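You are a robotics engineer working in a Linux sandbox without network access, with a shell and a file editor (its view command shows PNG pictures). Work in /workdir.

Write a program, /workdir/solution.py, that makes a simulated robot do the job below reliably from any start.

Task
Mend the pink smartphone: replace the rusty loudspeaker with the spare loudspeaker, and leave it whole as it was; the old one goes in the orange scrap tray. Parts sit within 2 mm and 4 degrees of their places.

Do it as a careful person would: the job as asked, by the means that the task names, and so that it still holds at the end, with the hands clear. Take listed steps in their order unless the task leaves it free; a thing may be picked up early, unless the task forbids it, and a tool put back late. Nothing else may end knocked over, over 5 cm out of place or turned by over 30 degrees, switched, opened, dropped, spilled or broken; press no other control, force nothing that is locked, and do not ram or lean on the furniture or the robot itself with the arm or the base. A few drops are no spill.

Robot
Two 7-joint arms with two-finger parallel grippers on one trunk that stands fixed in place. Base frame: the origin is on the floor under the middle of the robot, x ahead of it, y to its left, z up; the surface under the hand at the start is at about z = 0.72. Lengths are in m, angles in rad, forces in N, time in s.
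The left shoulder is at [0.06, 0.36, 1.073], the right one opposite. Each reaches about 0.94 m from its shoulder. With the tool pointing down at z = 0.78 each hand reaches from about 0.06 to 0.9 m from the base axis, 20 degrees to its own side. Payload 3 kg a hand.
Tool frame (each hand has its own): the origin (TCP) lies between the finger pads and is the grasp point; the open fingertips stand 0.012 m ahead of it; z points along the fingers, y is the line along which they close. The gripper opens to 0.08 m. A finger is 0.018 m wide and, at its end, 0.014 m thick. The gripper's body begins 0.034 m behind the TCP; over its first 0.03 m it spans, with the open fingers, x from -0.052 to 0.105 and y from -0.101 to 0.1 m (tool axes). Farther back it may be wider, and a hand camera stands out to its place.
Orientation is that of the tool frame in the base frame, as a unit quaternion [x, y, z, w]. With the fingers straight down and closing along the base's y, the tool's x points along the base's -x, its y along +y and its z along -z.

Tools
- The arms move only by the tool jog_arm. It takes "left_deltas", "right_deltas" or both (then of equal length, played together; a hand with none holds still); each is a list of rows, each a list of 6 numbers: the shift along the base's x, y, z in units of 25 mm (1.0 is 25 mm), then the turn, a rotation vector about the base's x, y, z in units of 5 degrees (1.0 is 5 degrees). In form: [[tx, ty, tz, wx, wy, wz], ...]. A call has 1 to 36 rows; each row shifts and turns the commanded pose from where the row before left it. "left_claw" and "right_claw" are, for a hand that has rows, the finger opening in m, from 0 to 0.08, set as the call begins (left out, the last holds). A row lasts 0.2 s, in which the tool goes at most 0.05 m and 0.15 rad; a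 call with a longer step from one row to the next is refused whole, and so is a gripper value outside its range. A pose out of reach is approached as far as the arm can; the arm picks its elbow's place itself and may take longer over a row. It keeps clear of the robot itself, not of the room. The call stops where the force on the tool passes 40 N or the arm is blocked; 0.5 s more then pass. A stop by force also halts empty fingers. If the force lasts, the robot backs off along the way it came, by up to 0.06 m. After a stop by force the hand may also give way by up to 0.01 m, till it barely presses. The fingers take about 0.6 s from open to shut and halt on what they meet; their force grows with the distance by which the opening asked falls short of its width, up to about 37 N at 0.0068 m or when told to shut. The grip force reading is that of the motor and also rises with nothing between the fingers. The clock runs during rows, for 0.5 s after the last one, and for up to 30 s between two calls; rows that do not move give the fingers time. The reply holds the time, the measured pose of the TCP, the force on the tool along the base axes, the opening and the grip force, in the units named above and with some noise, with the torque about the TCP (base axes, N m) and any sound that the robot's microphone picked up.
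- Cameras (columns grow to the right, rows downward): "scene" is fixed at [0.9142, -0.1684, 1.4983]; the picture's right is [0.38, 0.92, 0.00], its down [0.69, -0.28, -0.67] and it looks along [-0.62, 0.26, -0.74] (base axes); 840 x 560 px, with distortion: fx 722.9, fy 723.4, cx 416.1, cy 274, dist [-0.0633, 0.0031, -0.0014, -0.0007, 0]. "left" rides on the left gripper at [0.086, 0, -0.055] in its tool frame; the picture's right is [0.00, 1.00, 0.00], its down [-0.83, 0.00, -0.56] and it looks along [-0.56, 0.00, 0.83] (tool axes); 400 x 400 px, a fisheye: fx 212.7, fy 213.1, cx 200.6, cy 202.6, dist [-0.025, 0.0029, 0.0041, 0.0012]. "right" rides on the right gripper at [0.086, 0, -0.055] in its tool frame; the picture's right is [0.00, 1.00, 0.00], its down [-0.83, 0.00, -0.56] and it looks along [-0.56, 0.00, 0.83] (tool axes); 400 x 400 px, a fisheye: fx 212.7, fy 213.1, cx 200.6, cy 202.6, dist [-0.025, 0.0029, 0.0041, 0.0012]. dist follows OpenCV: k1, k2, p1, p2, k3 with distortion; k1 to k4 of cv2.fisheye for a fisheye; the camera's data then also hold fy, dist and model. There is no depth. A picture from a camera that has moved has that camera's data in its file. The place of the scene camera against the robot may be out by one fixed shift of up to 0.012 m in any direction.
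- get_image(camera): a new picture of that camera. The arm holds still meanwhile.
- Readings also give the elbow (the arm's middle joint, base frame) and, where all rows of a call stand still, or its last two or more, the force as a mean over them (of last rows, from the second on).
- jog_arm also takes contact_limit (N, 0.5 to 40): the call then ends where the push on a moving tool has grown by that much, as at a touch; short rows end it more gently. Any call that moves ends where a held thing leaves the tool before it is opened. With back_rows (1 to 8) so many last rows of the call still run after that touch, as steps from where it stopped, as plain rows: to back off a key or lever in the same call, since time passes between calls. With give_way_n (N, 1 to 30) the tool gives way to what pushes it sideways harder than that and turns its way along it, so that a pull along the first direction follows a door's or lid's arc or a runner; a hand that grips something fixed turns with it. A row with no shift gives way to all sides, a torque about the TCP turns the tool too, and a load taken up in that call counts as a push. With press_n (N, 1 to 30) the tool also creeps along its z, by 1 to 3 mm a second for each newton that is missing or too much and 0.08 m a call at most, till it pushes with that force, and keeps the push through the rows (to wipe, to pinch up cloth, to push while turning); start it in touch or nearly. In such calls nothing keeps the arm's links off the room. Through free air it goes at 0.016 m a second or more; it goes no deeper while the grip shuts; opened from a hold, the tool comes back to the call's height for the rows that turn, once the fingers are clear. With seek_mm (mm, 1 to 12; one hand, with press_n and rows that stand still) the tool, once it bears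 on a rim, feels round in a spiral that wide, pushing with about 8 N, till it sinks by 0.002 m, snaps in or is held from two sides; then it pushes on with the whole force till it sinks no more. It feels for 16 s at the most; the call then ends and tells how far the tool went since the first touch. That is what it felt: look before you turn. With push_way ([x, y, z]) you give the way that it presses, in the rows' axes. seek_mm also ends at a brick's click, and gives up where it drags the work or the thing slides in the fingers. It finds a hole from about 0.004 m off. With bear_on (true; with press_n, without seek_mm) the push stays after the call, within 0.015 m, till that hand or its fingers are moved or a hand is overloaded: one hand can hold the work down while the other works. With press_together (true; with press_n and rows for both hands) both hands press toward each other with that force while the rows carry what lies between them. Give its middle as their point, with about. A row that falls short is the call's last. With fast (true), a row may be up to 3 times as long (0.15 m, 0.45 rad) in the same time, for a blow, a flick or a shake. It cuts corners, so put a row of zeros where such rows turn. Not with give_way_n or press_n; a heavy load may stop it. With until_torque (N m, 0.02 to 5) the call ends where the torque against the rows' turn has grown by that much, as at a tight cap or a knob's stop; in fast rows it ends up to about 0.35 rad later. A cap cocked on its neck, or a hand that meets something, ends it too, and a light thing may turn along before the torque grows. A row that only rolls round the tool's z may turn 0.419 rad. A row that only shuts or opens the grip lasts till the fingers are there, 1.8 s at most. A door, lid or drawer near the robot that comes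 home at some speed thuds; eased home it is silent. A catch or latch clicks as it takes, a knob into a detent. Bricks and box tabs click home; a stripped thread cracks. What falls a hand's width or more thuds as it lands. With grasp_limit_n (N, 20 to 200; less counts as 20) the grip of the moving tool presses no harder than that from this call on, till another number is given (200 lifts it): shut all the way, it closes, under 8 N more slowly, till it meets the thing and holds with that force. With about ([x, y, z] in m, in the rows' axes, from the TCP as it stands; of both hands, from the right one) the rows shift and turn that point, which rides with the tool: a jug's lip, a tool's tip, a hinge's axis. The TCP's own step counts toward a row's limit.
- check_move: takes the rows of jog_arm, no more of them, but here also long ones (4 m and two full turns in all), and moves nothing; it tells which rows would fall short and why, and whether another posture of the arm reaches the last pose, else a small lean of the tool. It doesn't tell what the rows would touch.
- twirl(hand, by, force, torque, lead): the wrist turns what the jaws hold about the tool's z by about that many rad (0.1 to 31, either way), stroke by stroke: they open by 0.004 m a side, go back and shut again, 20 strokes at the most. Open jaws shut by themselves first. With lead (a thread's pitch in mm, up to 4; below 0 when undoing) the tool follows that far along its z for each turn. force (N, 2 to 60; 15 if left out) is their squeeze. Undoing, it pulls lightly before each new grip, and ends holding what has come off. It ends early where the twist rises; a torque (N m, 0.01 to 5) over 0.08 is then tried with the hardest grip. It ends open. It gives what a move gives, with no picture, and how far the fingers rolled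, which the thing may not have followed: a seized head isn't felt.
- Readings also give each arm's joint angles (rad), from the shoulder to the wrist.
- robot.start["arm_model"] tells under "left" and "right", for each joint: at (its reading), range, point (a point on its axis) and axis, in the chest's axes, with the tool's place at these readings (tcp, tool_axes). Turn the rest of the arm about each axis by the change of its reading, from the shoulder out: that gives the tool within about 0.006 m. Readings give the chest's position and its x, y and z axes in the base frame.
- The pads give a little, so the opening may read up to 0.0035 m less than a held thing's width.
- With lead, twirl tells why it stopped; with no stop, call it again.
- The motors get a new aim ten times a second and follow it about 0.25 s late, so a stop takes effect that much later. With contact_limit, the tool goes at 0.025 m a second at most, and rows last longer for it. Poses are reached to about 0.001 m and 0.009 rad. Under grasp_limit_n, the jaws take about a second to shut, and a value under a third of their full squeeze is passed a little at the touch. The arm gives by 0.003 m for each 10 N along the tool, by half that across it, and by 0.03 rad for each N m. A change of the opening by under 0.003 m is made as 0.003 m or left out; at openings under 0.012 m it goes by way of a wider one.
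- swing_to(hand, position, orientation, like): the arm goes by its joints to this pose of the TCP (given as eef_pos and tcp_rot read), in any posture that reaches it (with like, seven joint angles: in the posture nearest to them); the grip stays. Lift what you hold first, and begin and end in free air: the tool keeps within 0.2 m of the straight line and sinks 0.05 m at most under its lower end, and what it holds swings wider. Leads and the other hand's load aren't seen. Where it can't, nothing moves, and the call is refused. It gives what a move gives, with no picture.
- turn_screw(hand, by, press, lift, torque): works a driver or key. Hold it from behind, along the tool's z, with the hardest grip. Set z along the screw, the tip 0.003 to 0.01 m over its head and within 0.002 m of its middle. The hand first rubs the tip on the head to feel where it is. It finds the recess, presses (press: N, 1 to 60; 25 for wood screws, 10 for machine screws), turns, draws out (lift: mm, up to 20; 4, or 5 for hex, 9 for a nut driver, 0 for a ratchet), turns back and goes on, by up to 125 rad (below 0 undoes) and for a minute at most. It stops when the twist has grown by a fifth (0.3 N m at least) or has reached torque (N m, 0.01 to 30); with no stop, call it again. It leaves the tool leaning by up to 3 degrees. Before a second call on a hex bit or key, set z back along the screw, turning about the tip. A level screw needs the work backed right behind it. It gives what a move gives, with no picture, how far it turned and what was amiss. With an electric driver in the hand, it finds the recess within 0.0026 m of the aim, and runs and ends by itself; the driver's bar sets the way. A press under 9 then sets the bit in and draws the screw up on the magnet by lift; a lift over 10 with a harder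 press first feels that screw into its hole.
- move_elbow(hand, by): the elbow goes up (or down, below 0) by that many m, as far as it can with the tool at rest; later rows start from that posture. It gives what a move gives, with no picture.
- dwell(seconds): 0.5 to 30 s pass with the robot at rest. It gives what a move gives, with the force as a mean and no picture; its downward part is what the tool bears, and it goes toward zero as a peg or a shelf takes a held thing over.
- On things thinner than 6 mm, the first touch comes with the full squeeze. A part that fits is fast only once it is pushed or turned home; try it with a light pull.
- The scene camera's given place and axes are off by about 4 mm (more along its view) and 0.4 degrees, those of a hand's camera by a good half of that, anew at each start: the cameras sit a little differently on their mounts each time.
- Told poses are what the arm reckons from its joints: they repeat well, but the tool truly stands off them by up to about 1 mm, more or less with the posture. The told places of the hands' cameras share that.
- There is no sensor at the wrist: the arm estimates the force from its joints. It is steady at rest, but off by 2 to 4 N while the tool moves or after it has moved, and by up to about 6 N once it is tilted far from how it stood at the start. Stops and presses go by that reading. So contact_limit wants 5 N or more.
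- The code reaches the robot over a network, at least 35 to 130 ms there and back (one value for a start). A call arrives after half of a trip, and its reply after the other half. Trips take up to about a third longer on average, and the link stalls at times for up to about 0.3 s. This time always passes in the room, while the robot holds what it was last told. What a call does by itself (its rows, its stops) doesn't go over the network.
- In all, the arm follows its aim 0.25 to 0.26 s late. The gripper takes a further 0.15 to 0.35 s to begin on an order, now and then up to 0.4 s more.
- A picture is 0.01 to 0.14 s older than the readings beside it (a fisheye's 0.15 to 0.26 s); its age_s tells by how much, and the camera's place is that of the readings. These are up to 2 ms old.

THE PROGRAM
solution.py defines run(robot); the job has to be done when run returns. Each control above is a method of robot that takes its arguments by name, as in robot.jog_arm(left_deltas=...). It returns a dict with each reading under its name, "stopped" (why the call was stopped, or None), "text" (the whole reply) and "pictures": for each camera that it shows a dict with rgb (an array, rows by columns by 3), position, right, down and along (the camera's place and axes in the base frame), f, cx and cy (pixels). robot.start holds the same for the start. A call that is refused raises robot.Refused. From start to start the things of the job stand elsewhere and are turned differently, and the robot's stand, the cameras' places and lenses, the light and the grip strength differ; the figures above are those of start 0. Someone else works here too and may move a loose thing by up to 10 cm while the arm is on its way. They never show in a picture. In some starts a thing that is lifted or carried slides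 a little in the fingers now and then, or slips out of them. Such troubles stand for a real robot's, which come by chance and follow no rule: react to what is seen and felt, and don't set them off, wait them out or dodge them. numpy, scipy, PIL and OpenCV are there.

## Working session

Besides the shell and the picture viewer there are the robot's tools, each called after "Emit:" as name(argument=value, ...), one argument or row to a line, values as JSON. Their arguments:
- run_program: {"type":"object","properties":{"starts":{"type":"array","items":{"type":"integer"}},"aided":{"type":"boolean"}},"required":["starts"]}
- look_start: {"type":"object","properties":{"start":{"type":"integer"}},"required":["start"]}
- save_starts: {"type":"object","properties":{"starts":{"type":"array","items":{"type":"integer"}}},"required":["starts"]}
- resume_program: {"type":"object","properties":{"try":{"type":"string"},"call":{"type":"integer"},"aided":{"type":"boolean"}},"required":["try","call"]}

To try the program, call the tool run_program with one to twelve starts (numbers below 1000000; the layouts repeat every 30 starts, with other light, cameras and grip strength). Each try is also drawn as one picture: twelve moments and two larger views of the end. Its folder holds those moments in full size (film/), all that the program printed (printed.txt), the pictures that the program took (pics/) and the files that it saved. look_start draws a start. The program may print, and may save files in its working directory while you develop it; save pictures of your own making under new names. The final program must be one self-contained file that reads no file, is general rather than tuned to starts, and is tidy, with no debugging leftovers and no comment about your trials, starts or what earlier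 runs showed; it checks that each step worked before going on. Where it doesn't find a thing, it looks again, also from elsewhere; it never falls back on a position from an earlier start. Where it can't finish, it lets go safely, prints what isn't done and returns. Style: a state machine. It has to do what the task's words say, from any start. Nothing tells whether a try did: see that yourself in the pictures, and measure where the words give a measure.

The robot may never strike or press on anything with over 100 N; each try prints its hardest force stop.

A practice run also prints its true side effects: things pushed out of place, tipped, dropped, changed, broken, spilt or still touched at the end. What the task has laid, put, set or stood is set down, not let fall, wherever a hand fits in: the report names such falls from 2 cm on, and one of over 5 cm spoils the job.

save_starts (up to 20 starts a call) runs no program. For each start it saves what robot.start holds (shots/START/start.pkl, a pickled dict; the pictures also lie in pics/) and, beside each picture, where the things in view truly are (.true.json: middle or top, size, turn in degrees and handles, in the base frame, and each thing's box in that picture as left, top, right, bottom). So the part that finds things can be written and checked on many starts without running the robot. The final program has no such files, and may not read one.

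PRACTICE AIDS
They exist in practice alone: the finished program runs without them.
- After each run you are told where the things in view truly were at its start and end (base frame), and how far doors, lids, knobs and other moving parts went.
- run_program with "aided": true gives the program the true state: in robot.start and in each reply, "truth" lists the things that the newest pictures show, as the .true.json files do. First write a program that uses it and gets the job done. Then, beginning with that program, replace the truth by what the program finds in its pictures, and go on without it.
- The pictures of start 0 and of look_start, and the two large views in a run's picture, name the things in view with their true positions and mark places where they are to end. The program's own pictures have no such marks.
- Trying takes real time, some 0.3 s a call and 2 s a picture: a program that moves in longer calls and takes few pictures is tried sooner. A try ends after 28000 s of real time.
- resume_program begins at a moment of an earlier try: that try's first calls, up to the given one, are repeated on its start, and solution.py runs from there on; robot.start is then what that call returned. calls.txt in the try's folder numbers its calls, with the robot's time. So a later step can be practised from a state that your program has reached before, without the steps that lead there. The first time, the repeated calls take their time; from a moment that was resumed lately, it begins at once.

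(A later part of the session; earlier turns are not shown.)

```bash
cd /workdir; ls; ls dev; wc -l src/main.py; cat dev/build.sh; cat dev/inject.py; cat dev/trace.py
```

```text
__pycache__
dev
pics
runs
shots
solution.py
src
start0
base.py
build.sh
e1.py
e2.py
e3.py
e4.py
e5.py
e6.py
e7.py
e8.py
e9.py
geo.py
h.py
h2.py
inject.py
ins.sh
kin.py
m.png
main_v1.py
mont.py
t.py
t1.py
t2.py
t3.py
t4.py
t5.py
t6.py
t7.py
tab.py
trace.py
u1.py
u2.py
u3.py
v1.py
v2.py
v3.py
v4.py
v5.py
vis.py
x_pitch.py
ylib.py
z.png
942 src/main.py
#!/bin/sh
cd /workdir; cat src/main.py "$@" dev/trace.py > solution.py; python3 -m py_compile solution.py && echo built


# ======================= dev fault injection =======================
def _inject(plan):
    import random
    st = {'job': None, 'rng': None, 'left': dict(plan)}
    init = Job.__init__
    def init2(self, robot):
        init(self, robot); st['job'] = self
        st['rng'] = random.Random(int(sum(robot.start['left_eef_pos']) * 1e4 + sum(robot.start['right_eef_pos']) * 1e5) + SEED)
    Job.__init__ = init2
    carry = Hand.carry_over
    def carry2(self, pose):
        state = st['job'].state
        if st['left'].get(state, 0) > 0 and self.load:
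            st['left'][state] -= 1
            f = st['rng'].uniform(0.1, 0.9)
            here = self.pose @ self.load.in_hand
            mid = frame(here[:3, 3] + f * (pose - here)[:3, 3], yaw_of(here) + f * wrap(yaw_of(pose) - yaw_of(here)))
            carry(self, mid)
            rel = (inv(st['job'].holder) @ self.pose @ self.load.in_hand)[:3, 3] * 1e3
            print(f"  DROP in '{state}' at {rel.round()}")
            self.jog(np.zeros((6, 6)), **{f"{self.name}_claw": 0.08})
        carry(self, pose)
    Hand.carry_over = carry2
SEED = 0
_inject({'lay the cover down': 2, 'scrap the rusty one': 2, 'bring the spare': 2, 'bring the cover': 2})


# ======================= dev instrumentation =======================
def _instrument():
    import sys, pickle, time, functools
    g = globals(); T = {'n': 0, 'job': None, 'truth': {}}
    np.set_printoptions(suppress=True, linewidth=200)
    def P(p):
        e = Rotation.from_matrix(p[:3, :3]).as_euler('ZYX', degrees=True)
        return f"({p[0,3]*1e3:.1f} {p[1,3]*1e3:.1f} {p[2,3]*1e3:.1f}|{e[0]:.1f} {e[1]:.1f} {e[2]:.1f})"
    NAMES = {'back cover': 'pink back cover', 'phone': 'pink back cover', 'scrap tray': 'orange scrap tray'}
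    def tr(thing):
        for k, t in T['truth'].items():
            if k == NAMES.get(thing.name, thing.name) or (thing.name.startswith('rusty') and 'loudspeaker' in k and 'spare' not in k and 'rest' not in k):
                return f" truth {t['centre']} {t.get('yaw', 0) + 90} t{t.get('tilt')}"
        return ''
    def log(*a):
        j = T['job']; print(f"[{T['n']} {j.world.readings['time']:.0f}s]", *a)
    call = World.call
    def call2(self, control, **kw):
        r = call(self, control, **kw); T['n'] += 1
        for t in r.get('truth') or []:
            if 'centre' in t: T['truth'][t['name']] = t
        ex = [l[:140] for l in r['text'].split('\n') if l and not l.startswith(('left', 'right', 'chest', 'time', 'stops so far'))]
        if control != 'get_image' and ex: log('   !', control, [k for k in kw if k.endswith('deltas')], ex)
        return r
    World.call = call2
    look = Hand.look
    def look2(self):
        s = look(self); s.n = T['n']
        pickle.dump(dict(pic=s.lens, pose=s.hand_pose, gap=self.read('finger_gap'), mount=self.mount.copy(), state=T['job'].state, truth=dict(T['truth']),
                         places=dict(T['job'].places), in_hand=self.load.in_hand if self.load else None), open(f"s{T['n']:03d}.pkl", 'wb'))
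        return s
    Hand.look = look2
    fit0 = g['fit']
    def fit2(shots, thing, pose, axes=LEVEL, *a, **k):
        p, q = fit0(shots, thing, pose, axes, *a, **k)
        log('  fit', thing.name, [s.n for s in shots], ''.join(map(str, axes)), P(p), 'd', P(inv(pose) @ p), f'q={q:.2f}' + tr(thing), (shots[0].mount * 1e3).round(1) if k.get('calibrate') else '')
        return p, q
    g['fit'] = fit2
    spot0 = g['bare_spot']
    def spot2(s, h):
        p = spot0(s, h); log('  spot', P(inv(h) @ p)); return p
    g['bare_spot'] = spot2
    def wrap_hand(name):
        f = getattr(Hand, name)
        def w(self, *a, **k):
            r = f(self, *a, **k)
            goal = 'err ' + P(inv(a[0]) @ self.pose) if a and isinstance(a[0], np.ndarray) and a[0].shape == (4, 4) else ''
            log('  ', self.name, name, P(self.pose), goal, 'F', self.read('force'), 'gap', self.read('finger_gap'), r if r is not None else '', np.round(self.read('joint angles'), 1) if name in ('push', 'swing') else '')
            return r
        setattr(Hand, name, w)
    for n in g.get('TRACE', ('lower', 'push', 'align')): wrap_hand(n)
    init = Job.__init__
    def init2(self, robot): init(self, robot); T['job'] = self
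    Job.__init__ = init2
    def named(n, f):
        def w(job, thing): log('==', n, f'cpu {time.process_time():.0f}'); return f(job, thing)
        return w
    for n, (f, *rest) in list(STATES.items()): STATES[n] = (named(n, f), *rest)
    run0 = g['run']
    def run2(robot):
        out = sys.stdout; sys.stdout = open('log.txt', 'w', buffering=1)
        try: run0(robot)
        finally:
            sys.stdout = out
            print(''.join(l for l in open('log.txt') if not l.startswith('[')), end='')
    g['run'] = run2
_instrument()
```

```bash
cd /workdir; sed -n 1,480p src/main.py
```

```text
"""Mend the pink phone: cover off, rusty loudspeaker to the scrap tray, spare in, cover on.

The job is a state machine (see STATES). Things are found with the hand cameras, which
are first calibrated on the phone. One hand steadies the phone's holder while the other
pulls a piece out of its clips. Each step is checked by sight, by the finger gap and by the
sound of the clips; a step that fails leads to a state that looks again and recovers.

Poses are 4 x 4 matrices in metres. A thing's origin is the middle of its underside. A
hand's origin is its TCP; its z points up the fingers and its x away from its camera.
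"""
import re
from collections import Counter, namedtuple

import cv2
import numpy as np
from numpy.linalg import inv, norm
from scipy.optimize import least_squares
from scipy.spatial.transform import Rotation

MM = 0.001
BENCH = 0.72


class Setback(Exception):
    """A step did not work; the state machine decides what to do about it."""


# ---------------------------------------------------------------- geometry

def frame(position=(0, 0, 0), yaw=0.0, pitch=0.0, roll=0.0):
    pose = np.eye(4)
    pose[:3, :3] = Rotation.from_euler("ZYX", [yaw, pitch, roll], degrees=True).as_matrix()
    pose[:3, 3] = position
    return pose


def twist(six):
    """The pose made of a shift and a rotation vector."""
    pose = frame(six[:3])
    pose[:3, :3] = Rotation.from_rotvec(six[3:]).as_matrix()
    return pose


def apply(pose, points):
    return np.asarray(points) @ pose[:3, :3].T + pose[:3, 3]


def raised(pose, by):
    return frame((0, 0, by)) @ pose


def at_height(pose, z):
    return raised(pose, z - pose[2, 3])


def wrap(degrees):
    return (degrees + 180) % 360 - 180


def angles_of(pose):
    """Yaw, pitch and roll in degrees."""
    return Rotation.from_matrix(pose[:3, :3]).as_euler("ZYX", degrees=True)


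def yaw_of(pose):
    return angles_of(pose)[0]


def levelled(pose):
    return frame(pose[:3, 3], yaw_of(pose))


def facing(pose, yaw):
    """The pose or its half turn, whichever is nearer to this yaw."""
    return pose if abs(wrap(yaw_of(pose) - yaw)) <= 90 else pose @ frame(yaw=180)


def near(a, b, distance, degrees):
    between = inv(a) @ b
    return (norm(between[:3, 3]) < distance
            and np.degrees(Rotation.from_matrix(between[:3, :3]).magnitude()) < degrees)


def blocked(eye, points, boxes):
    """Which points are hidden from the eye by the boxes (pairs of corners in mm)."""
    hidden = np.zeros(points.shape[:-1], bool)
    for low, high in np.array(boxes, float).reshape(-1, 2, 3) * MM:
        a, b = ((corner - eye) / (points - eye + 1e-12) for corner in (low, high))
        enter, leave = np.minimum(a, b).max(-1), np.maximum(a, b).min(-1)
        hidden |= (enter < leave) & (enter < 1) & (leave > 0)
    return hidden


# ---------------------------------------------------------------- what the things look like

BLACK, GREY, STEEL, WHITE = (50, 50, 53), (130, 130, 132), (170, 170, 170), (205, 205, 220)
WOOD, DULL, GOLD, BROWN = (200, 175, 105), (170, 150, 100), (175, 140, 50), (80, 60, 53)
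PINK, ORANGE, RUST, BLUE, NAVY = (205, 115, 155), (190, 85, 35), (160, 90, 55), (80, 140, 215), (62, 80, 115)
OPPONENT = np.array([[0.2, 0.2, 0.2], [1.0, -1.0, 0.0], [0.35, 0.35, -0.7]], np.float32).T


class Face:
    """The outline of a block or a printed patch (mm); `key` weighs RGB so that it stands out."""

    def __init__(self, x, y, z, key, corner=1.5, spacing=1.5):
        self.z, self.key = np.array(z) * MM, np.array(key, np.float32)
        rims = []
        for axis, (ends, span) in enumerate(((x, y), (y, x))):
            count = max(3, int((span[1] - span[0] - 2 * corner) / spacing) + 1)
            for end, sign in zip(ends, (-1, 1)):
                rim = np.zeros((count, 6))
                rim[:, axis], rim[:, 3 + axis] = end * MM, sign
                rim[:, 1 - axis] = np.linspace(span[0] + corner, span[1] - corner, count) * MM
                rims.append(rim)
        self.points, self.normals = np.hsplit(np.vstack(rims), 2)


class Thing:
    """A rough painting from above to search for, and faces to measure the pose by (mm).

    `likeness` is the least match with the painting that is worth a closer look. `shades` are
    boxes that hide parts of the last face, `dark_spot` tells the two ends apart and `blue_spot`
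    tells the thing from its like. A loose thing may lie at any height and tilt; `roll_noise`
    (degrees) is how poorly its tilt about x can be told. Other things stand flat on the bench.
    """

    def __init__(self, name, top, grain, paint, likeness, faces,
                 shades=(), dark_spot=None, blue_spot=None, roll_noise=None):
        self.name, self.top, self.grain, self.likeness = name, top * MM, grain * MM, likeness
        self.faces, self.shades, self.dark_spot, self.blue_spot = faces, shades, dark_spot, blue_spot
        self.roll_noise, self.loose = roll_noise, roll_noise is not None
        (_, half_x), (_, half_y), ground = paint[0]
        self.radius = np.hypot(half_x, half_y) * MM
        x, y = np.meshgrid(*(np.arange(-(h // grain), h // grain + 1) * grain for h in (half_x, half_y)))
        picture = np.full((*x.shape, 3), ground, np.float32)
        for (x0, x1), (y0, y1), colour in paint[1:]:
            share = (np.clip(np.minimum(x - x0, x1 - x) / grain + 0.5, 0, 1)
                     * np.clip(np.minimum(y - y0, y1 - y) / grain + 0.5, 0, 1))
            picture += (colour - picture) * share[..., None]
        self.template = cv2.GaussianBlur(picture, (0, 0), 0.8) @ OPPONENT


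BRIGHT_KEY, BLUE_KEY, PINK_KEY = (0.33, 0.33, 0.33), (0, 0, 1), (1, -1.5, 0.5)
RUST_KEY, ORANGE_KEY, NAVY_KEY = (1, -0.4, -0.6), (1, -1.1, 0), (-0.7, -0.3, 0.4)

PLATE = Face((-42, 42), (-95, 95), (3.1, 12), NAVY_KEY, 7, 2)
ON_PLATE = [((-31.5, -68, 28), (31.5, 68, 42)), ((-17, -81, 12), (17, 81, 34)), ((-9, -99, 15), (9, -80, 36))]
HOLDER_PAINT = [((-54, 54), (-107, 107), WOOD), ((-38, 38), (-87, 87), NAVY), ((-15, 15), (-78, 78), STEEL)]
COVER_PAINT = [((-30, 30), (-66, 66), PINK), ((9, 23), (45, 59), BLACK)]
INNARDS_PAINT = [((-29, 29), (-65, 65), BLACK), ((-24, 24), (-36, 25), GOLD),
                 ((-21.5, 15), (-33, 22), WHITE), ((-19, 16), (31, 48), STEEL)]
GRILLE, LABEL, CONTACTS = ((-22, -4), (-7.5, 7.5)), ((1.7, 9.9), (-7.5, 7.5)), ((16.6, 19.4), (0.6, 7.4))
SPEAKER_PAINT = [((-25, 25), (-10, 10), DULL), ((-25, 25), (-10, 10), BLACK), (*CONTACTS, GOLD)]
PRINT = (5.5, 5.5)

CLOSED_PHONE = Thing("phone", 38, 3, HOLDER_PAINT + COVER_PAINT, 0.42,
                     [Face((-30.1, 30.1), (-65.8, 65.8), (34.3, 40.8), PINK_KEY, 9, 2), PLATE],
                     ON_PLATE, dark_spot=(16, 52, 41))
OPEN_PHONE = Thing("phone", 36, 3, HOLDER_PAINT + INNARDS_PAINT, 0.42, [PLATE], ON_PLATE)
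TRAY = Thing("scrap tray", 20, 3, [((-67, 67), (-57, 57), WOOD), ((-54, 54), (-44, 44), ORANGE)], 0.42,
             [Face((-55, 55), (-45, 45), (1, 22.6), ORANGE_KEY, 8, 3)])
COVER = Thing("back cover", 7, 2, [((-39, 39), (-75, 75), DULL)] + COVER_PAINT, 0.45,
              [Face((-30.1, 30.1), (-65.8, 65.8), (0.3, 6.8), PINK_KEY, 9, 2)], dark_spot=(16, 52, 7), roll_noise=2)
SPARE = Thing("spare loudspeaker", 5.5, 1.25, SPEAKER_PAINT + [(*GRILLE, GREY), (*LABEL, BLUE)], 0.66,
              [Face(*GRILLE, PRINT, BRIGHT_KEY), Face(*LABEL, PRINT, BLUE_KEY), Face(*CONTACTS, PRINT, RUST_KEY, 1.2)],
              blue_spot=(5.8, 0, 5.5), roll_noise=9)
RUSTY = Thing("rusty loudspeaker", 5.5, 1.25, SPEAKER_PAINT + [(*GRILLE, RUST), ((-17, -9), (-3, 3), BROWN)], 0.66,
              [Face(*GRILLE, PRINT, RUST_KEY), Face(*CONTACTS, PRINT, RUST_KEY, 1.2)], roll_noise=9)

# How a piece of the phone is handled. It is gripped across its x, which is `width` long.
# `seat` is its pose in the holder and `end` the end of the holder's y from which it is worked.
# `brace` is where the other hand steadies the holder; the hands lean apart to clear each other.
Handling = namedtuple("Handling", "width length seat end lean brace")
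SPEAKER_HANDLING = Handling(0.050, 0.020, frame((0, -0.050, 0.034)), -1, 0, frame((0, 0.042, 0.0285), -90, -20))
HANDLING = {SPARE: SPEAKER_HANDLING, RUSTY: SPEAKER_HANDLING,
            COVER: Handling(0.060, 0.132, frame((0, 0, 0.034)), 1, -20, frame((0, -0.070, 0.0285), 90, -20))}


# ---------------------------------------------------------------- vision

class Shot:
    """A hand camera's picture. `mount` corrects the camera's told place."""

    def __init__(self, picture, hand_pose, gap, mount):
        self.lens, self.hand_pose, self.mount = picture, hand_pose, mount
        self.rgb = cv2.GaussianBlur(picture["rgb"].astype(np.float32), (0, 0), 0.9)
        self.told = frame(picture["position"])
        axes = np.column_stack([picture[axis] for axis in ("right", "down", "along")])
        self.told[:3, :3] = Rotation.from_matrix(axes).as_matrix()
        inner = gap / MM / 2 - 3
        self.gripper = [((-12, inner, -16), (12, inner + 24, 60)), ((-12, -inner - 24, -16), (12, -inner, 60)),
                        ((-12, -100, 19), (12, 100, 90))]

    @property
    def pose(self):
        return self.told @ twist(self.mount)

    @property
    def eye(self):
        return self.pose[:3, 3]

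    def project(self, points):
        lens = self.lens
        local = apply(inv(self.pose), points)
        across = np.hypot(local[..., 0], local[..., 1]) + 1e-12
        angle = np.arctan2(across, local[..., 2])
        scale = angle * np.polyval([*lens["dist"][::-1], 1], angle ** 2) / across
        return local[..., :2] * scale[..., None] * (lens["f"], lens["fy"]) + (lens["cx"], lens["cy"])

    def sees(self, points):
        pixels = self.project(points)
        height, width = self.rgb.shape[:2]
        inside = ((pixels > 4) & (pixels < (width - 5, height - 5))).all(-1)
        inside &= norm(pixels - (self.lens["cx"], self.lens["cy"]), axis=-1) < 0.52 * width
        to_hand = inv(self.hand_pose)
        return inside & ~blocked(apply(to_hand, self.eye), apply(to_hand, points), self.gripper)

    def sample(self, pixels):
        return cv2.remap(self.rgb, pixels.astype(np.float32), None, cv2.INTER_LINEAR,
                         borderMode=cv2.BORDER_REPLICATE)

    def top_view(self, plane, radius, grain):
        """The picture laid on the plane's x and y: points, their colours, and which are in view."""
        span = np.arange(-int(radius / grain), int(radius / grain) + 1) * grain
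        points = apply(plane, np.stack(np.broadcast_arrays(span, span[:, None], 0), -1))
        return points, self.sample(self.project(points)), self.sees(points)


def match(shots, thing, centre, radius, levels, count=1):
    """Level poses within the radius where the pictures are most like the thing's painting."""
    hits = []
    for level in levels:
        plane = frame((*centre[:2], level))
        views = [shot.top_view(raised(plane, thing.top), radius + thing.radius, thing.grain) for shot in shots]
        witnesses = sum(seen.astype(np.float32) for _, _, seen in views)
        if not witnesses.any():
            continue
        colours = sum(colours * seen[..., None] for _, colours, seen in views) / np.maximum(witnesses, 1)[..., None]
        colours[witnesses == 0] = np.median(colours[witnesses > 0], axis=0)
        view, middle = colours @ OPPONENT, len(colours) // 2
        for yaw in range(0, 360, 8):
            turn = cv2.getRotationMatrix2D((middle, middle), yaw, 1)
            turned = cv2.warpAffine(view, turn, view.shape[:2], borderMode=cv2.BORDER_REPLICATE)
            scores = cv2.matchTemplate(turned, thing.template, cv2.TM_CCOEFF_NORMED)
            for _ in range(count):
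                _, score, _, spot = cv2.minMaxLoc(scores)
                shift = (np.array(spot) - np.array(scores.shape[::-1]) // 2) * thing.grain
                if score > thing.likeness and norm(shift) < radius:
                    hits.append((score, plane @ frame(yaw=yaw) @ frame((*shift, 0))))
                cv2.circle(scores, spot, int(thing.radius / thing.grain), -1, -1)
    best = []
    for _, pose in sorted(hits, key=lambda hit: -hit[0]):
        if len(best) < count and all(norm((pose - other)[:2, 3]) > thing.radius for other in best):
            best.append(pose)
    return best


def find_edges(shot, thing, pose, reach):
    """Rows of: outline point, the pixel of the edge near it, outward direction, weight."""
    eye = apply(inv(pose), shot.eye)
    steps = np.arange(-reach - 1, reach + 1.1, 0.5)
    found = [np.zeros((0, 8))]
    for face in thing.faces:
        points = face.points.copy()
        wall_in_view = ((eye - points) * face.normals).sum(1) > 0
        points[:, 2] = np.where(wall_in_view, *face.z)
        seen = shot.sees(apply(pose, points))
        if face is thing.faces[-1]:
            seen &= ~blocked(eye, points, thing.shades)
        if not seen.any():
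            continue
        points, normals = points[seen], face.normals[seen]
        pixels = shot.project(apply(pose, points))
        along = shot.project(apply(pose, points + np.cross((0, 0, MM), normals))) - pixels
        along /= norm(along, axis=1, keepdims=True)
        outward = along @ ((0, 1), (-1, 0))
        line = pixels[:, None] + steps[:, None] * outward[:, None]
        profile = sum(shot.sample(line + k * along[:, None]) for k in (-1.5, 0, 1.5)) @ face.key / 3
        fall, offsets = profile[:, :-4] - profile[:, 4:], steps[2:-2]
        peak = (fall * (1 - 0.4 * (offsets / reach) ** 2))[:, 1:-1].argmax(1) + 1
        before, at, after = (fall[np.arange(len(peak)), peak + k] for k in (-1, 0, 1))
        between = np.clip(0.5 * (after - before) / np.maximum(2 * at - before - after, 1e-3), -1, 1)
        pixels = pixels + (offsets[peak] + 0.5 * between)[:, None] * outward
        found.append(np.column_stack([points, pixels, outward, np.clip((at - 4) / 8, 0, 1)]))
    return np.vstack(found)


def misses(shot, pose, edges):
    return ((shot.project(apply(pose, edges[:, :3])) - edges[:, 3:5]) * edges[:, 5:7]).sum(1)


LEVEL, UNTILTED, FREE = [0, 1, 5], [0, 1, 2, 5], [0, 1, 2, 3, 4, 5]


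def fit(shots, thing, pose, axes=LEVEL, reaches=(12, 6, 3), calibrate=False):
    """Move the pose along these of its own axes till its outline lies on the pictures' edges.

    Gives the pose and the share of the outline that was met. With `calibrate`, the mount
    of the shots' camera is fitted too, in place.
    """
    mount = shots[0].mount
    stiffness = np.r_[np.array([20, 20, 20, 2, 2, 2])[axes], [150] * 6 * calibrate]

    def posed(values):
        if calibrate:
            mount[:] = values[-6:]
        six = np.zeros(6)
        six[axes] = values[:len(axes)]
        return pose @ twist(six)

    def residuals(values):
        trial = posed(values)
        return np.concatenate([misses(s, trial, e) * e[:, 7] for s, e in zip(shots, edges)] + [values * stiffness])

    for reach in reaches:
        edges = [find_edges(shot, thing, pose, reach) for shot in shots]
        if sum(map(len, edges)) < 12:
            return pose, 0.0
        start = np.r_[np.zeros(len(axes)), mount[:6 * calibrate]]
        pose = posed(least_squares(residuals, start, loss="cauchy", f_scale=reach / 6, x_scale="jac", max_nfev=25).x)
    met = [(abs(misses(s, pose, e)) < 1) & (e[:, 7] > 0.5) for s, e in zip(shots, edges)]
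    return pose, np.concatenate(met).mean()


def colour_at(shots, pose, spot):
    """The mean colour round a point of a thing; white where no picture shows it."""
    patch = apply(pose, (np.array([[(x, y, 0) for x in (-2, 0, 2)] for y in (-4, -2, 0, 2, 4)]) + spot) * MM)
    colours = [shot.sample(shot.project(patch)).mean((0, 1)) for shot in shots if shot.sees(patch).all()]
    return np.mean(colours or [(255, 255, 255)], axis=0)


def right_way_round(shots, thing, pose):
    """The pose or its half turn, whichever puts the thing's dark spot on the darker place."""
    return min((pose, pose @ frame(yaw=180)), key=lambda trial: colour_at(shots, trial, thing.dark_spot).sum())


def fit_loose(shots, thing, pose):
    """Fit a thing that may lie tilted; a tilt too small to tell counts as none."""
    pose, _ = fit(shots, thing, pose, FREE)
    yaw, pitch, roll = angles_of(pose)
    tilted = {3: abs(roll) > thing.roll_noise, 4: abs(pitch) > 2.5}
    pose = frame(pose[:3, 3], yaw, pitch * tilted[4], roll * tilted[3])
    pose, quality = fit(shots, thing, pose, [axis for axis in FREE if tilted.get(axis, True)], (3,))
    return at_height(pose, max(pose[2, 3], BENCH)), quality


def locate(shots, thing, guess):
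    """The thing's pose in close pictures of the place of a guess, or None if it is not there."""
    levels = BENCH + (np.arange(0.002, 0.045, 0.008) if thing.loose else np.zeros(1))
    for start in match(shots, thing, guess[:2, 3], thing.radius + 0.04, levels, 2) + [guess]:
        pose, quality = (fit_loose if thing.loose else fit)(shots, thing, start)
        if thing.blue_spot:
            red, green, blue = colour_at(shots, pose, thing.blue_spot)
            quality *= blue - red > 0.09 * (red + green + blue)
        if quality > 0.65:
            return right_way_round(shots, thing, pose) if thing.dark_spot else pose
    return None


def confirm(shot, thing, pose):
    """The pose, refined on a last look before the hand comes down on it."""
    seen, quality = fit([shot], thing, pose, reaches=(8, 4, 3))
    if quality < 0.45 or not near(seen, pose, 0.005, 6):
        raise Setback(f"the {thing.name} is no longer where it was")
    return seen


def bare_spot(shot, holder):
    """The nearest place beyond the holder's end where the cover and fingers fit on bare wood."""
    grain = 0.004
    points, colours, seen = shot.top_view(holder, 0.5, grain)
    brightness = colours.sum(-1) + 1
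    tint = colours / brightness[..., None]
    x, y = np.moveaxis(apply(inv(holder), points)[..., :2], -1, 0)
    wood = np.median(tint[seen & (np.hypot(x, y) < 0.25)], axis=0)
    edges = cv2.morphologyEx(np.log(brightness), cv2.MORPH_GRADIENT, np.ones((3, 3)))
    bare = seen & (norm(tint - wood, axis=-1) < 0.08) & (edges < 0.3)
    footprint = np.ones((int(0.18 / grain), int(0.13 / grain)), np.uint8)
    fits = cv2.erode(bare.astype(np.uint8), footprint, borderValue=0) > 0
    if not fits.any():
        raise Setback("no bare place on the bench for the cover")
    effort = np.where(fits, abs(y - 0.2) + 3 * abs(x), np.inf)
    return frame(points.reshape(-1, 3)[effort.argmin()], yaw_of(holder))


# ---------------------------------------------------------------- motion

FLIP = np.diag([-1.0, 1.0, -1.0, 1.0])
ROW_UNITS = np.array([0.025] * 3 + [np.radians(5)] * 3)
ELBOW_OUT = [-0.7, 0.85, 1.2, 2.2, -1.0, 0.8, -0.6]
GRIP_HEIGHT = 0.0145            # of the TCP over the underside of a piece
CARRY_HEIGHT = BENCH + 0.046    # of a carried piece: just over the phone
CLEAR_HEIGHT = BENCH + 0.08     # of the TCP when the hand is out of the work's way
SWING_HEIGHT = BENCH + 0.26     # of the TCP in a swing, which may dip and tilt the hand

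Load = namedtuple("Load", "piece in_hand origin")


class World:
    """The robot's latest readings, where things were last known, and what sits in its clips."""

    def __init__(self, robot):
        self.robot, self.readings = robot, dict(robot.start)
        self.places = {}
        self.clipped = {COVER, RUSTY}
        self.at_work_on = None

    def call(self, control, **arguments):
        try:
            reply = getattr(self.robot, control)(**arguments)
        except self.robot.Refused as refusal:
            raise Setback(f"{control} was refused: {refusal}") from None
        self.readings.update(reply)
        for sound in re.findall(r"pop|snap", " ".join(re.findall(r"heard:.*", reply["text"]))):
            (self.clipped.add if sound == "snap" else self.clipped.discard)(self.at_work_on)
        return reply


class Hand:
    """One arm. Moves start from the measured pose, so a stop leaves nothing to keep track of."""

    def __init__(self, world, name):
        self.world, self.name = world, name
        self.side = 1 if name == "left" else -1
        self.easy_yaw = -90 * self.side
        self.mount = np.zeros(6)
        self.load = None
        self.strain = 0.0
        self.bracing = self.parked = False

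    def read(self, key):
        return self.world.readings[f"{self.name}_{key}"]

    @property
    def pose(self):
        pose = frame(self.read("eef_pos"))
        pose[:3, :3] = Rotation.from_quat(self.read("tcp_rot")).as_matrix()
        return pose @ FLIP

    @property
    def height(self):
        return self.read("eef_pos")[2]

    def grips(self, piece):
        return abs(self.read("finger_gap") - HANDLING[piece].width) < 0.004 and self.read("gripper_force") > 8

    def angles(self, pose):
        """Yaw, pitch and roll, with the yaw taken within the wrist's range."""
        yaw, pitch, roll = angles_of(pose)
        return np.array([wrap(yaw + 60 * self.side) - 60 * self.side, pitch, roll])

    def jog(self, rows, **options):
        """Play rows of shifts (m) and turns (rad). False if the arm was stopped."""
        rows, stopped = (np.array(rows) / ROW_UNITS).tolist(), None
        while rows and not stopped:
            stopped = self.world.call("jog_arm", **{f"{self.name}_deltas": rows[:36]}, **options)["stopped"]
            rows = rows[36:]
        if self.load:
            piece = self.load.piece
            self.world.places[piece.name] = self.pose @ self.load.in_hand
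            if not self.grips(piece):
                self.load = None
                raise Setback(f"the {piece.name} slipped out of the fingers")
        return not stopped

    def rise(self, by):
        count = int(abs(by) / 0.004) + 1
        return self.jog([[0, 0, by / count, 0, 0, 0]] * count)

    def move(self, goal, stride=0.04, rest=0, **options):
        """Go straight to a pose, at most `stride` a row. False if the arm was stopped."""
        shift = (goal - self.pose)[:3, 3]
        start, end = self.angles(self.pose), self.angles(goal)
        count = int(max(norm(shift) / stride, abs(end - start).sum() / 8)) + 1
        turns = Rotation.from_euler("ZYX", np.linspace(start, end, count + 1), degrees=True)
        rows = np.hstack([np.tile(shift / count, (count, 1)), (turns[1:] * turns[:-1].inv()).as_rotvec()])
        return self.jog(np.vstack([rows, np.zeros((rest, 6))]), **options)

    def travel(self, goal, stride=0.04):
        """Go to a pose in free air, rising first and sinking last, and come to rest there."""
```

```bash
cd /workdir; sed -n 480,960p src/main.py
```

```text
        """Go to a pose in free air, rising first and sinking last, and come to rest there."""
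        top = max(self.height, goal[2, 3])
        for waypoint in (at_height(self.pose, top), at_height(goal, top)):
            if not near(self.pose, waypoint, 0.006, 3) and not near(goal, waypoint, 0.006, 3):
                if not self.move(waypoint, stride):
                    raise Setback(f"the {self.name} arm was stopped on its way")
        if not (self.move(goal, stride, rest=2) and near(self.pose, goal, 0.008, 4)):
            raise Setback(f"the {self.name} hand did not get to its place")

    def align(self, goal):
        """Go to a pose close by and take out what the arm falls short."""
        self.travel(goal, 0.01)
        for _ in range(2):
            if not near(self.pose, goal, 0.0005, 0.3):
                self.move(goal, rest=1)

    def lower(self, goal):
        """Go straight down to a pose's height, gently. Gives how far above it a touch came."""
        if not self.move(at_height(self.pose, goal[2, 3]), 0.004, rest=1, contact_limit=12):
            self.rise(0.001)
        return self.height - goal[2, 3]

    def bear_down(self, by):
        """Aim lower; what the hand does not follow adds to its strain. False if it was stopped."""
        aim = self.height - self.strain - by
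        free = self.rise(-by)
        self.strain = self.height - aim if free else 0.0
        return free

    def push(self, force, depth, until=lambda: False):
        """Push down in small steps to a force, or till `until` holds. False if nothing was met."""
        enough, floor = self.read("force")[2] + force, self.height - depth
        while self.read("force")[2] < enough and self.height > floor and not until():
            if not self.bear_down(0.0015):
                break
        return self.height > floor

    def pull(self, until):
        """Pull up in small steps till `until` holds, or the work itself begins to lift."""
        start = aim = self.height
        while not until() and self.height < start + 0.008 and aim < start + 0.026:
            aim += 0.002
            if not self.rise(0.002):
                return
        self.strain = 0.0 if until() else start - aim

    def ease(self):
        """Take the force off after a push or a pull."""
        strain, self.strain = self.strain, 0.0
        if abs(strain) > 0.001:
            self.rise(strain - 0.0005)

    def set_fingers(self, opening):
        self.jog(np.zeros((6, 6)), **{f"{self.name}_claw": opening})

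    def lift_to(self, z):
        if self.height < z - 0.005:
            self.move(at_height(self.pose, z), 0.02)

    def back_out(self):
        """Stop bracing, open, and leave backwards from under what the other hand holds."""
        self.bracing = False
        self.ease()
        self.rise(0.004)
        self.set_fingers(0.08)
        for back, up in ((0.03, 0.02), (0.1, 0.1)):
            self.move(frame(-back * levelled(self.pose)[:3, 0] + (0, 0, up)) @ self.pose, back / 3)

    def stand_by(self, place):
        """Wait above and beside a place, with the elbow out of the other arm's way."""
        self.parked = False
        self.lift_to(SWING_HEIGHT)
        tool = frame((place[0], place[1] + 0.24 * self.side, SWING_HEIGHT), self.easy_yaw) @ FLIP
        reply = self.world.call("swing_to", hand=self.name, position=tool[:3, 3].tolist(), like=ELBOW_OUT,
                                orientation=Rotation.from_matrix(tool[:3, :3]).as_quat().tolist())
        if reply["stopped"]:
            raise Setback(f"the {self.name} arm was stopped in a swing")

    def park(self):
        if not self.parked:
            self.travel(frame((0.45, 0.5 * self.side, SWING_HEIGHT), self.easy_yaw))
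            self.parked = True

    def look(self):
        picture = self.world.call("get_image", camera=self.name)["pictures"][self.name]
        return Shot(picture, self.pose, self.read("finger_gap"), self.mount)

    def look_from(self, pose):
        self.travel(pose)
        return self.look()

    def holding_at(self, pose):
        """The hand's pose that puts what it holds at this pose."""
        if not self.load:
            raise Setback(f"the {self.name} hand is empty")
        return pose @ inv(self.load.in_hand)

    def carry_over(self, pose):
        """Bring what is held to just above a pose, no higher than need be."""
        goal = self.holding_at(pose)
        height = max(CARRY_HEIGHT, self.load.origin[2, 3] + 0.012, pose[2, 3] + 0.012)
        self.travel(raised(goal, height - pose[2, 3]), 0.02)

    def release(self):
        """Open just wide enough and go straight up."""
        piece, self.load = self.load.piece, None
        self.set_fingers(HANDLING[piece].width + 0.009)
        self.lift_to(CLEAR_HEIGHT)

    def set_down(self, pose):
        self.carry_over(pose)
        if self.lower(self.holding_at(pose)) > 0.009:
            raise Setback(f"something is in the way under the {self.load.piece.name}")
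        self.release()


# ---------------------------------------------------------------- the job

class Job:
    def __init__(self, robot):
        self.world = World(robot)
        self.places = self.world.places
        self.hands = [Hand(self.world, "right"), Hand(self.world, "left")]
        self.spot = None
        self.state = next(iter(STATES))
        self.visits, self.failed_grips = Counter(), Counter()

    def run(self):
        try:
            while self.state and self.visits[self.state] < MOST_VISITS:
                action, thing, after_success, after_setback = STATES[self.state]
                self.visits[self.state] += 1
                self.world.at_work_on = thing
                try:
                    action(self, thing)
                    self.state = after_success
                except Setback as setback:
                    print(f"{self.state}: {setback}")
                    self.let_go()
                    self.state = after_setback
        finally:
            if self.state:
                print(f"Not done: '{self.state}' and the steps after it.")
                self.let_go()
                self.clear_hands()
            else:
                print("Done: the spare is in, the cover is on and the rusty loudspeaker lies in the tray.")

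    def let_go(self):
        """Take the force off, put back what is held and lift the hands from the work."""
        for hand in sorted(self.hands, key=lambda hand: hand.bracing):
            try:
                hand.ease()
                if hand.bracing:
                    hand.back_out()
                elif hand.load and hand.load.piece in self.world.clipped:
                    hand.release()
                elif hand.load:
                    hand.set_down(hand.load.origin)
            except Setback as setback:
                print(f"letting go: {setback}")
                if hand.load:
                    hand.lower(at_height(hand.pose, BENCH + GRIP_HEIGHT))
                    hand.release()
            hand.lift_to(CLEAR_HEIGHT)

    # ------------------------------------------------------------ which hand

    @property
    def phone(self):
        return CLOSED_PHONE if COVER in self.world.clipped else OPEN_PHONE

    @property
    def holder(self):
        return self.places[self.phone.name]

    def hand_for(self, piece):
        """The hand on the side of the phone's end from which this piece is worked."""
        return self.hands[int(HANDLING[piece].end * self.holder[1, 1] > 0)]

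    def other(self, hand):
        return self.hands[hand is self.hands[0]]

    def bring(self, hand):
        """Have this hand, and only this one, over the work."""
        self.other(hand).park()
        if hand.parked:
            hand.stand_by(self.holder[:2, 3])
        return hand

    # ------------------------------------------------------------ finding things

    def guesses(self, hand, thing):
        """Where the thing may be: its last place, around there, then anywhere on the bench."""
        vantages = [((x, y * hand.side), 0.25, 0.3) for x, y in VANTAGES]
        if thing.name in self.places:
            yield self.places[thing.name]
            vantages.insert(0, (self.places[thing.name][:2, 3], 0.15, 0.17))
        for place, height, radius in vantages:
            shot = hand.look_from(frame((*place, BENCH + height), 0, 10))
            yield from match([shot], thing, place, radius, [BENCH + 0.015 * thing.loose], 2)

    def measure(self, hand, thing, guess):
        """The thing's pose from two close looks at a guess, or None if it is not there."""
        above = at_height(levelled(guess), max(CLEAR_HEIGHT, guess[2, 3] + thing.top + 0.06))
        view = facing(above @ frame(yaw=90), hand.easy_yaw)
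        try:
            shots = [hand.look_from(view @ frame((ahead, 0, 0))) for ahead in (0.07, 0.0)]
        except Setback as setback:
            print(f"looking for the {thing.name}: {setback}")
            return None
        return locate(shots, thing, guess)

    def find(self, hand, thing):
        if not hand.load and hand.read("finger_gap") < 0.075:
            hand.lift_to(CLEAR_HEIGHT)
            hand.set_fingers(0.08)
        for guess in self.guesses(hand, thing):
            pose = self.measure(hand, thing, guess)
            if pose is not None and not near(facing(pose, yaw_of(guess)), guess, 0.04, 30):
                pose = self.measure(hand, thing, pose)
            if pose is not None:
                if not (thing.loose or thing.dark_spot) and thing.name in self.places:
                    pose = facing(pose, yaw_of(self.places[thing.name]))
                self.places[thing.name] = pose
                return pose
        raise Setback(f"the {thing.name} is nowhere to be seen")

    # ------------------------------------------------------------ taking hold

    def take(self, hand, piece, pose, lean=0, along=0.0):
        """Come down on a piece, `along` its y from its middle, and close the fingers on it."""
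        handling = HANDLING[piece]

        def grip_on(pose):
            grip = pose @ frame((0, along, 0), -90 * handling.end)
            if abs(hand.angles(grip)[0] - hand.easy_yaw) > 150:
                grip = grip @ frame(yaw=180)
            yaw, _, roll = angles_of(grip)
            return frame(grip[:3, 3], yaw, 0, np.clip(roll, -20, 20)) @ frame((0, 0, GRIP_HEIGHT), 0, lean)

        hand.travel(raised(grip_on(pose), 0.025))
        pose = confirm(hand.look(), piece, pose)
        self.failed_grips[piece] += 1
        hand.set_fingers(handling.width + 0.012)
        hand.align(raised(grip_on(pose), 0.01))
        if hand.lower(grip_on(pose)) > 0.004:
            raise Setback(f"something is in the fingers' way at the {piece.name}")
        hand.set_fingers(0.0)
        if not hand.grips(piece):
            hand.set_fingers(handling.width + 0.012)
            raise Setback(f"the fingers missed the {piece.name}")
        in_hand = inv(grip_on(pose)) @ pose
        in_hand[[0, 2], 3] = (inv(hand.pose) @ pose)[[0, 2], 3]
        hand.load = Load(piece, in_hand, pose)
        self.failed_grips[piece] = 0

    def steady_holder(self, hand, brace):
        """Bear on the holder's plate with open fingers, one on each side of the phone."""
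        hand.travel(at_height(self.find(hand, self.phone) @ brace, CLEAR_HEIGHT))
        confirm(hand.look(), self.phone, self.holder)
        hand.set_fingers(0.068)
        hand.align(raised(self.holder @ brace, 0.02))
        hand.bracing = True
        if hand.lower(raised(self.holder @ brace, 0.002)) > 0.002:
            raise Setback("something is in the way on the holder")
        if not hand.push(min(12 + 6 * self.visits[self.state], 30), 0.006):
            raise Setback("the holder is not under the fingers")

    # ------------------------------------------------------------ the states' actions

    def find_phone(self, phone):
        """A first, rough pose: the camera is not calibrated yet."""
        hand = self.hands[0]
        self.hands[1].park()
        hand.parked = False
        for guess in self.guesses(hand, phone):
            shot = hand.look_from(frame((*guess[:2, 3], BENCH + 0.13)))
            for start in match([shot], phone, guess[:2, 3], 0.05, [BENCH]):
                pose, quality = fit([shot], phone, start, FREE)
                if quality > 0.6:
                    self.places[phone.name] = at_height(levelled(pose), BENCH)
                    return
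        raise Setback("the phone is nowhere to be seen")

    def calibrate(self, phone):
        """Fit each camera's mount to views of the phone with the wrist turned three ways."""
        for hand in self.hands:
            self.bring(hand)
            views = [frame((*self.holder[:2, 3], BENCH + 0.11), hand.easy_yaw * turn) for turn in (-0.8, 0, 1)]
            views.append(views[-1] @ frame((0.09, 0, -0.02)))
            shots = [hand.look_from(view) for view in views]
            pose, quality = fit(shots, phone, self.holder, reaches=(14, 10, 6, 3, 3), calibrate=True)
            if quality < 0.85:
                hand.mount[:] = 0
                raise Setback(f"the {hand.name} camera's views of the phone do not agree")
            self.places[phone.name] = right_way_round(shots, phone, pose)

    def find_room(self, cover):
        hand = self.bring(self.hand_for(cover))
        beyond = apply(self.holder, (0, 0.15 + 0.04 * self.visits[self.state], 0.27))
        self.spot = bare_spot(hand.look_from(frame(beyond, 0, 10)), self.holder)

    def unclip(self, piece):
        """Pull a piece straight up out of its clips while the other hand steadies the holder."""
        if piece not in self.world.clipped:
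            return
        handling, hand = HANDLING[piece], self.hand_for(piece)
        helper = self.other(hand)
        for each in sorted(self.hands, key=lambda each: each.parked):
            each.stand_by(self.holder[:2, 3])
        self.steady_holder(helper, handling.brace)
        self.take(hand, piece, self.holder @ handling.seat, handling.lean)
        hand.pull(lambda: piece not in self.world.clipped)
        if piece in self.world.clipped:
            raise Setback(f"the {piece.name} did not come out of its clips")
        hand.carry_over(hand.load.origin)
        helper.back_out()
        helper.park()

    def lay_down(self, cover):
        self.hand_for(cover).set_down(self.spot)

    def check_laid(self, cover):
        pose = self.find(self.bring(self.hand_for(cover)), cover)
        if not near(pose, at_height(levelled(pose), BENCH), 0.003, 2):
            raise Setback("the cover does not lie flat on the bench")

    def find_tray(self, tray):
        self.find(self.bring(self.hand_for(COVER)), tray)

    def scrap(self, speaker):
        hand = self.hand_for(speaker)
        for _ in range(3):
            held = angles_of(hand.pose)[0] - 90
            floor = raised(facing(self.places[TRAY.name], held), 0.004)
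            hand.carry_over(floor)
            try:
                confirm(hand.look(), TRAY, self.places[TRAY.name])
            except Setback:
                self.find(hand, TRAY)
            else:
                hand.set_down(floor)
                return
        raise Setback("the tray does not stay in one place")

    def check_scrapped(self, speaker):
        hand = self.bring(self.hand_for(speaker))
        pose, tray = self.find(hand, speaker), self.find(hand, TRAY)
        if (abs((inv(tray) @ pose)[:3, 3]) > (0.045, 0.035, 0.012)).any():
            raise Setback(f"the {speaker.name} is not in the tray")

    def measure_holder(self, piece):
        self.find(self.bring(self.hand_for(piece)), self.phone)

    def fetch(self, piece):
        """Pick up a loose piece wherever it lies, taking it elsewhere along if the fingers found no room."""
        if piece in self.world.clipped:
            raise Setback(f"the {piece.name} sits in its clips")
        hand = self.bring(self.hand_for(piece))
        share = GRIP_PLACES[self.failed_grips[piece] % len(GRIP_PLACES)]
        self.take(hand, piece, self.find(hand, piece), along=share * HANDLING[piece].length)

    def bring_to_seat(self, piece):
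        self.hand_for(piece).carry_over(self.holder @ HANDLING[piece].seat)

    def line_up(self, piece):
        """From over the seat, see where the holder is and how the piece lies in the fingers."""
        hand = self.hand_for(piece)
        shot = hand.look()
        self.places[self.phone.name] = confirm(shot, self.phone, self.holder)
        held, quality = fit([shot], piece, hand.pose @ hand.load.in_hand, UNTILTED, (10, 5, 3))
        if quality < 0.55:
            raise Setback(f"the {piece.name} lies askew in the fingers")
        hand.load = hand.load._replace(in_hand=inv(hand.pose) @ held)

    def insert(self, piece):
        hand = self.hand_for(piece)
        hand.align(hand.holding_at(raised(self.holder @ HANDLING[piece].seat, 0.005)))
        hand.push(30, 0.009, lambda: piece in self.world.clipped)
        hand.ease()
        hand.release()

    def press_home(self, piece):
        """Unless a piece has snapped in, see that it lies on its seat and press it with the fingertips."""
        def home():
            return piece in self.world.clipped

        if home():
            return
        hand = self.hand_for(piece)
        pose, seat = self.find(hand, piece), self.holder @ HANDLING[piece].seat
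        leeway = 0.002 + 0.0003 * self.visits[self.state]
        if not (near(pose, seat, 0.005, 5) and norm((pose - seat)[:2, 3]) < leeway):
            raise Setback(f"the {piece.name} does not lie on its seat")
        for shove in (0.0015, 0.003, 0.0039):
            hand.set_fingers(0.0)
            tips = facing(levelled(pose) @ frame(yaw=90), hand.easy_yaw)
            hand.align(at_height(tips, seat[2, 3] + piece.top + 0.018))
            hand.push(29, 0.009, home)
            if not home():
                hand.bear_down(shove)
            hand.ease()
            hand.rise(0.008)
            if home():
                return
        raise Setback(f"the {piece.name} did not snap in")

    def inspect(self, piece):
        hand = self.bring(self.hand_for(piece))
        seat = self.find(hand, self.phone) @ HANDLING[piece].seat
        if not near(self.find(hand, piece), seat, 0.004, 5):
            raise Setback(f"the {piece.name} is not seen in its seat")

    def clear_hands(self, _=None):
        for hand in sorted(self.hands, key=lambda hand: -hand.height):
            hand.park()


VANTAGES = [(0.49, 0.12), (0.49, -0.12), (0.38, 0.25), (0.6, 0.25), (0.38, -0.05), (0.62, -0.05)]
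GRIP_PLACES = [0.0, 0.2, -0.2, 0.35, -0.35]
MOST_VISITS = 8

# state: (action, its thing, the next state, the state after a setback)
STATES = {
    "find the phone": (Job.find_phone, CLOSED_PHONE, "calibrate", "find the phone"),
    "calibrate": (Job.calibrate, CLOSED_PHONE, "find room", "find the phone"),
    "find room": (Job.find_room, COVER, "unclip the cover", "find room"),

    "unclip the cover": (Job.unclip, COVER, "lay the cover down", "unclip the cover"),
    "lay the cover down": (Job.lay_down, COVER, "check the laid cover", "check the laid cover"),
    "check the laid cover": (Job.check_laid, COVER, "find the tray", "find other room"),
    "find other room": (Job.find_room, COVER, "regain the cover", "find other room"),
    "regain the cover": (Job.fetch, COVER, "lay the cover down", "unclip the cover"),

    "find the tray": (Job.find_tray, TRAY, "unclip the rusty one", "find the tray"),
    "unclip the rusty one": (Job.unclip, RUSTY, "scrap the rusty one", "unclip the rusty one"),
    "scrap the rusty one": (Job.scrap, RUSTY, "check the tray", "check the tray"),
    "check the tray": (Job.check_scrapped, RUSTY, "measure for the spare", "regain the rusty one"),
    "regain the rusty one": (Job.fetch, RUSTY, "scrap the rusty one", "unclip the rusty one"),

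    "measure for the spare": (Job.measure_holder, SPARE, "fetch the spare", "measure for the spare"),
    "fetch the spare": (Job.fetch, SPARE, "bring the spare", "press the spare"),
    "bring the spare": (Job.bring_to_seat, SPARE, "line the spare up", "fetch the spare"),
    "line the spare up": (Job.line_up, SPARE, "insert the spare", "measure for the spare"),
    "insert the spare": (Job.insert, SPARE, "press the spare", "press the spare"),
    "press the spare": (Job.press_home, SPARE, "inspect the spare", "fetch the spare"),
    "inspect the spare": (Job.inspect, SPARE, "measure for the cover", "inspect the spare"),

    "measure for the cover": (Job.measure_holder, COVER, "fetch the cover", "measure for the cover"),
    "fetch the cover": (Job.fetch, COVER, "bring the cover", "press the cover"),
    "bring the cover": (Job.bring_to_seat, COVER, "line the cover up", "fetch the cover"),
    "line the cover up": (Job.line_up, COVER, "insert the cover", "measure for the cover"),
    "insert the cover": (Job.insert, COVER, "press the cover", "press the cover"),
    "press the cover": (Job.press_home, COVER, "inspect the cover", "fetch the cover"),
    "inspect the cover": (Job.inspect, COVER, "clear the hands", "inspect the cover"),

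    "clear the hands": (Job.clear_hands, None, None, "clear the hands"),
}


def run(robot):
    Job(robot).run()
```

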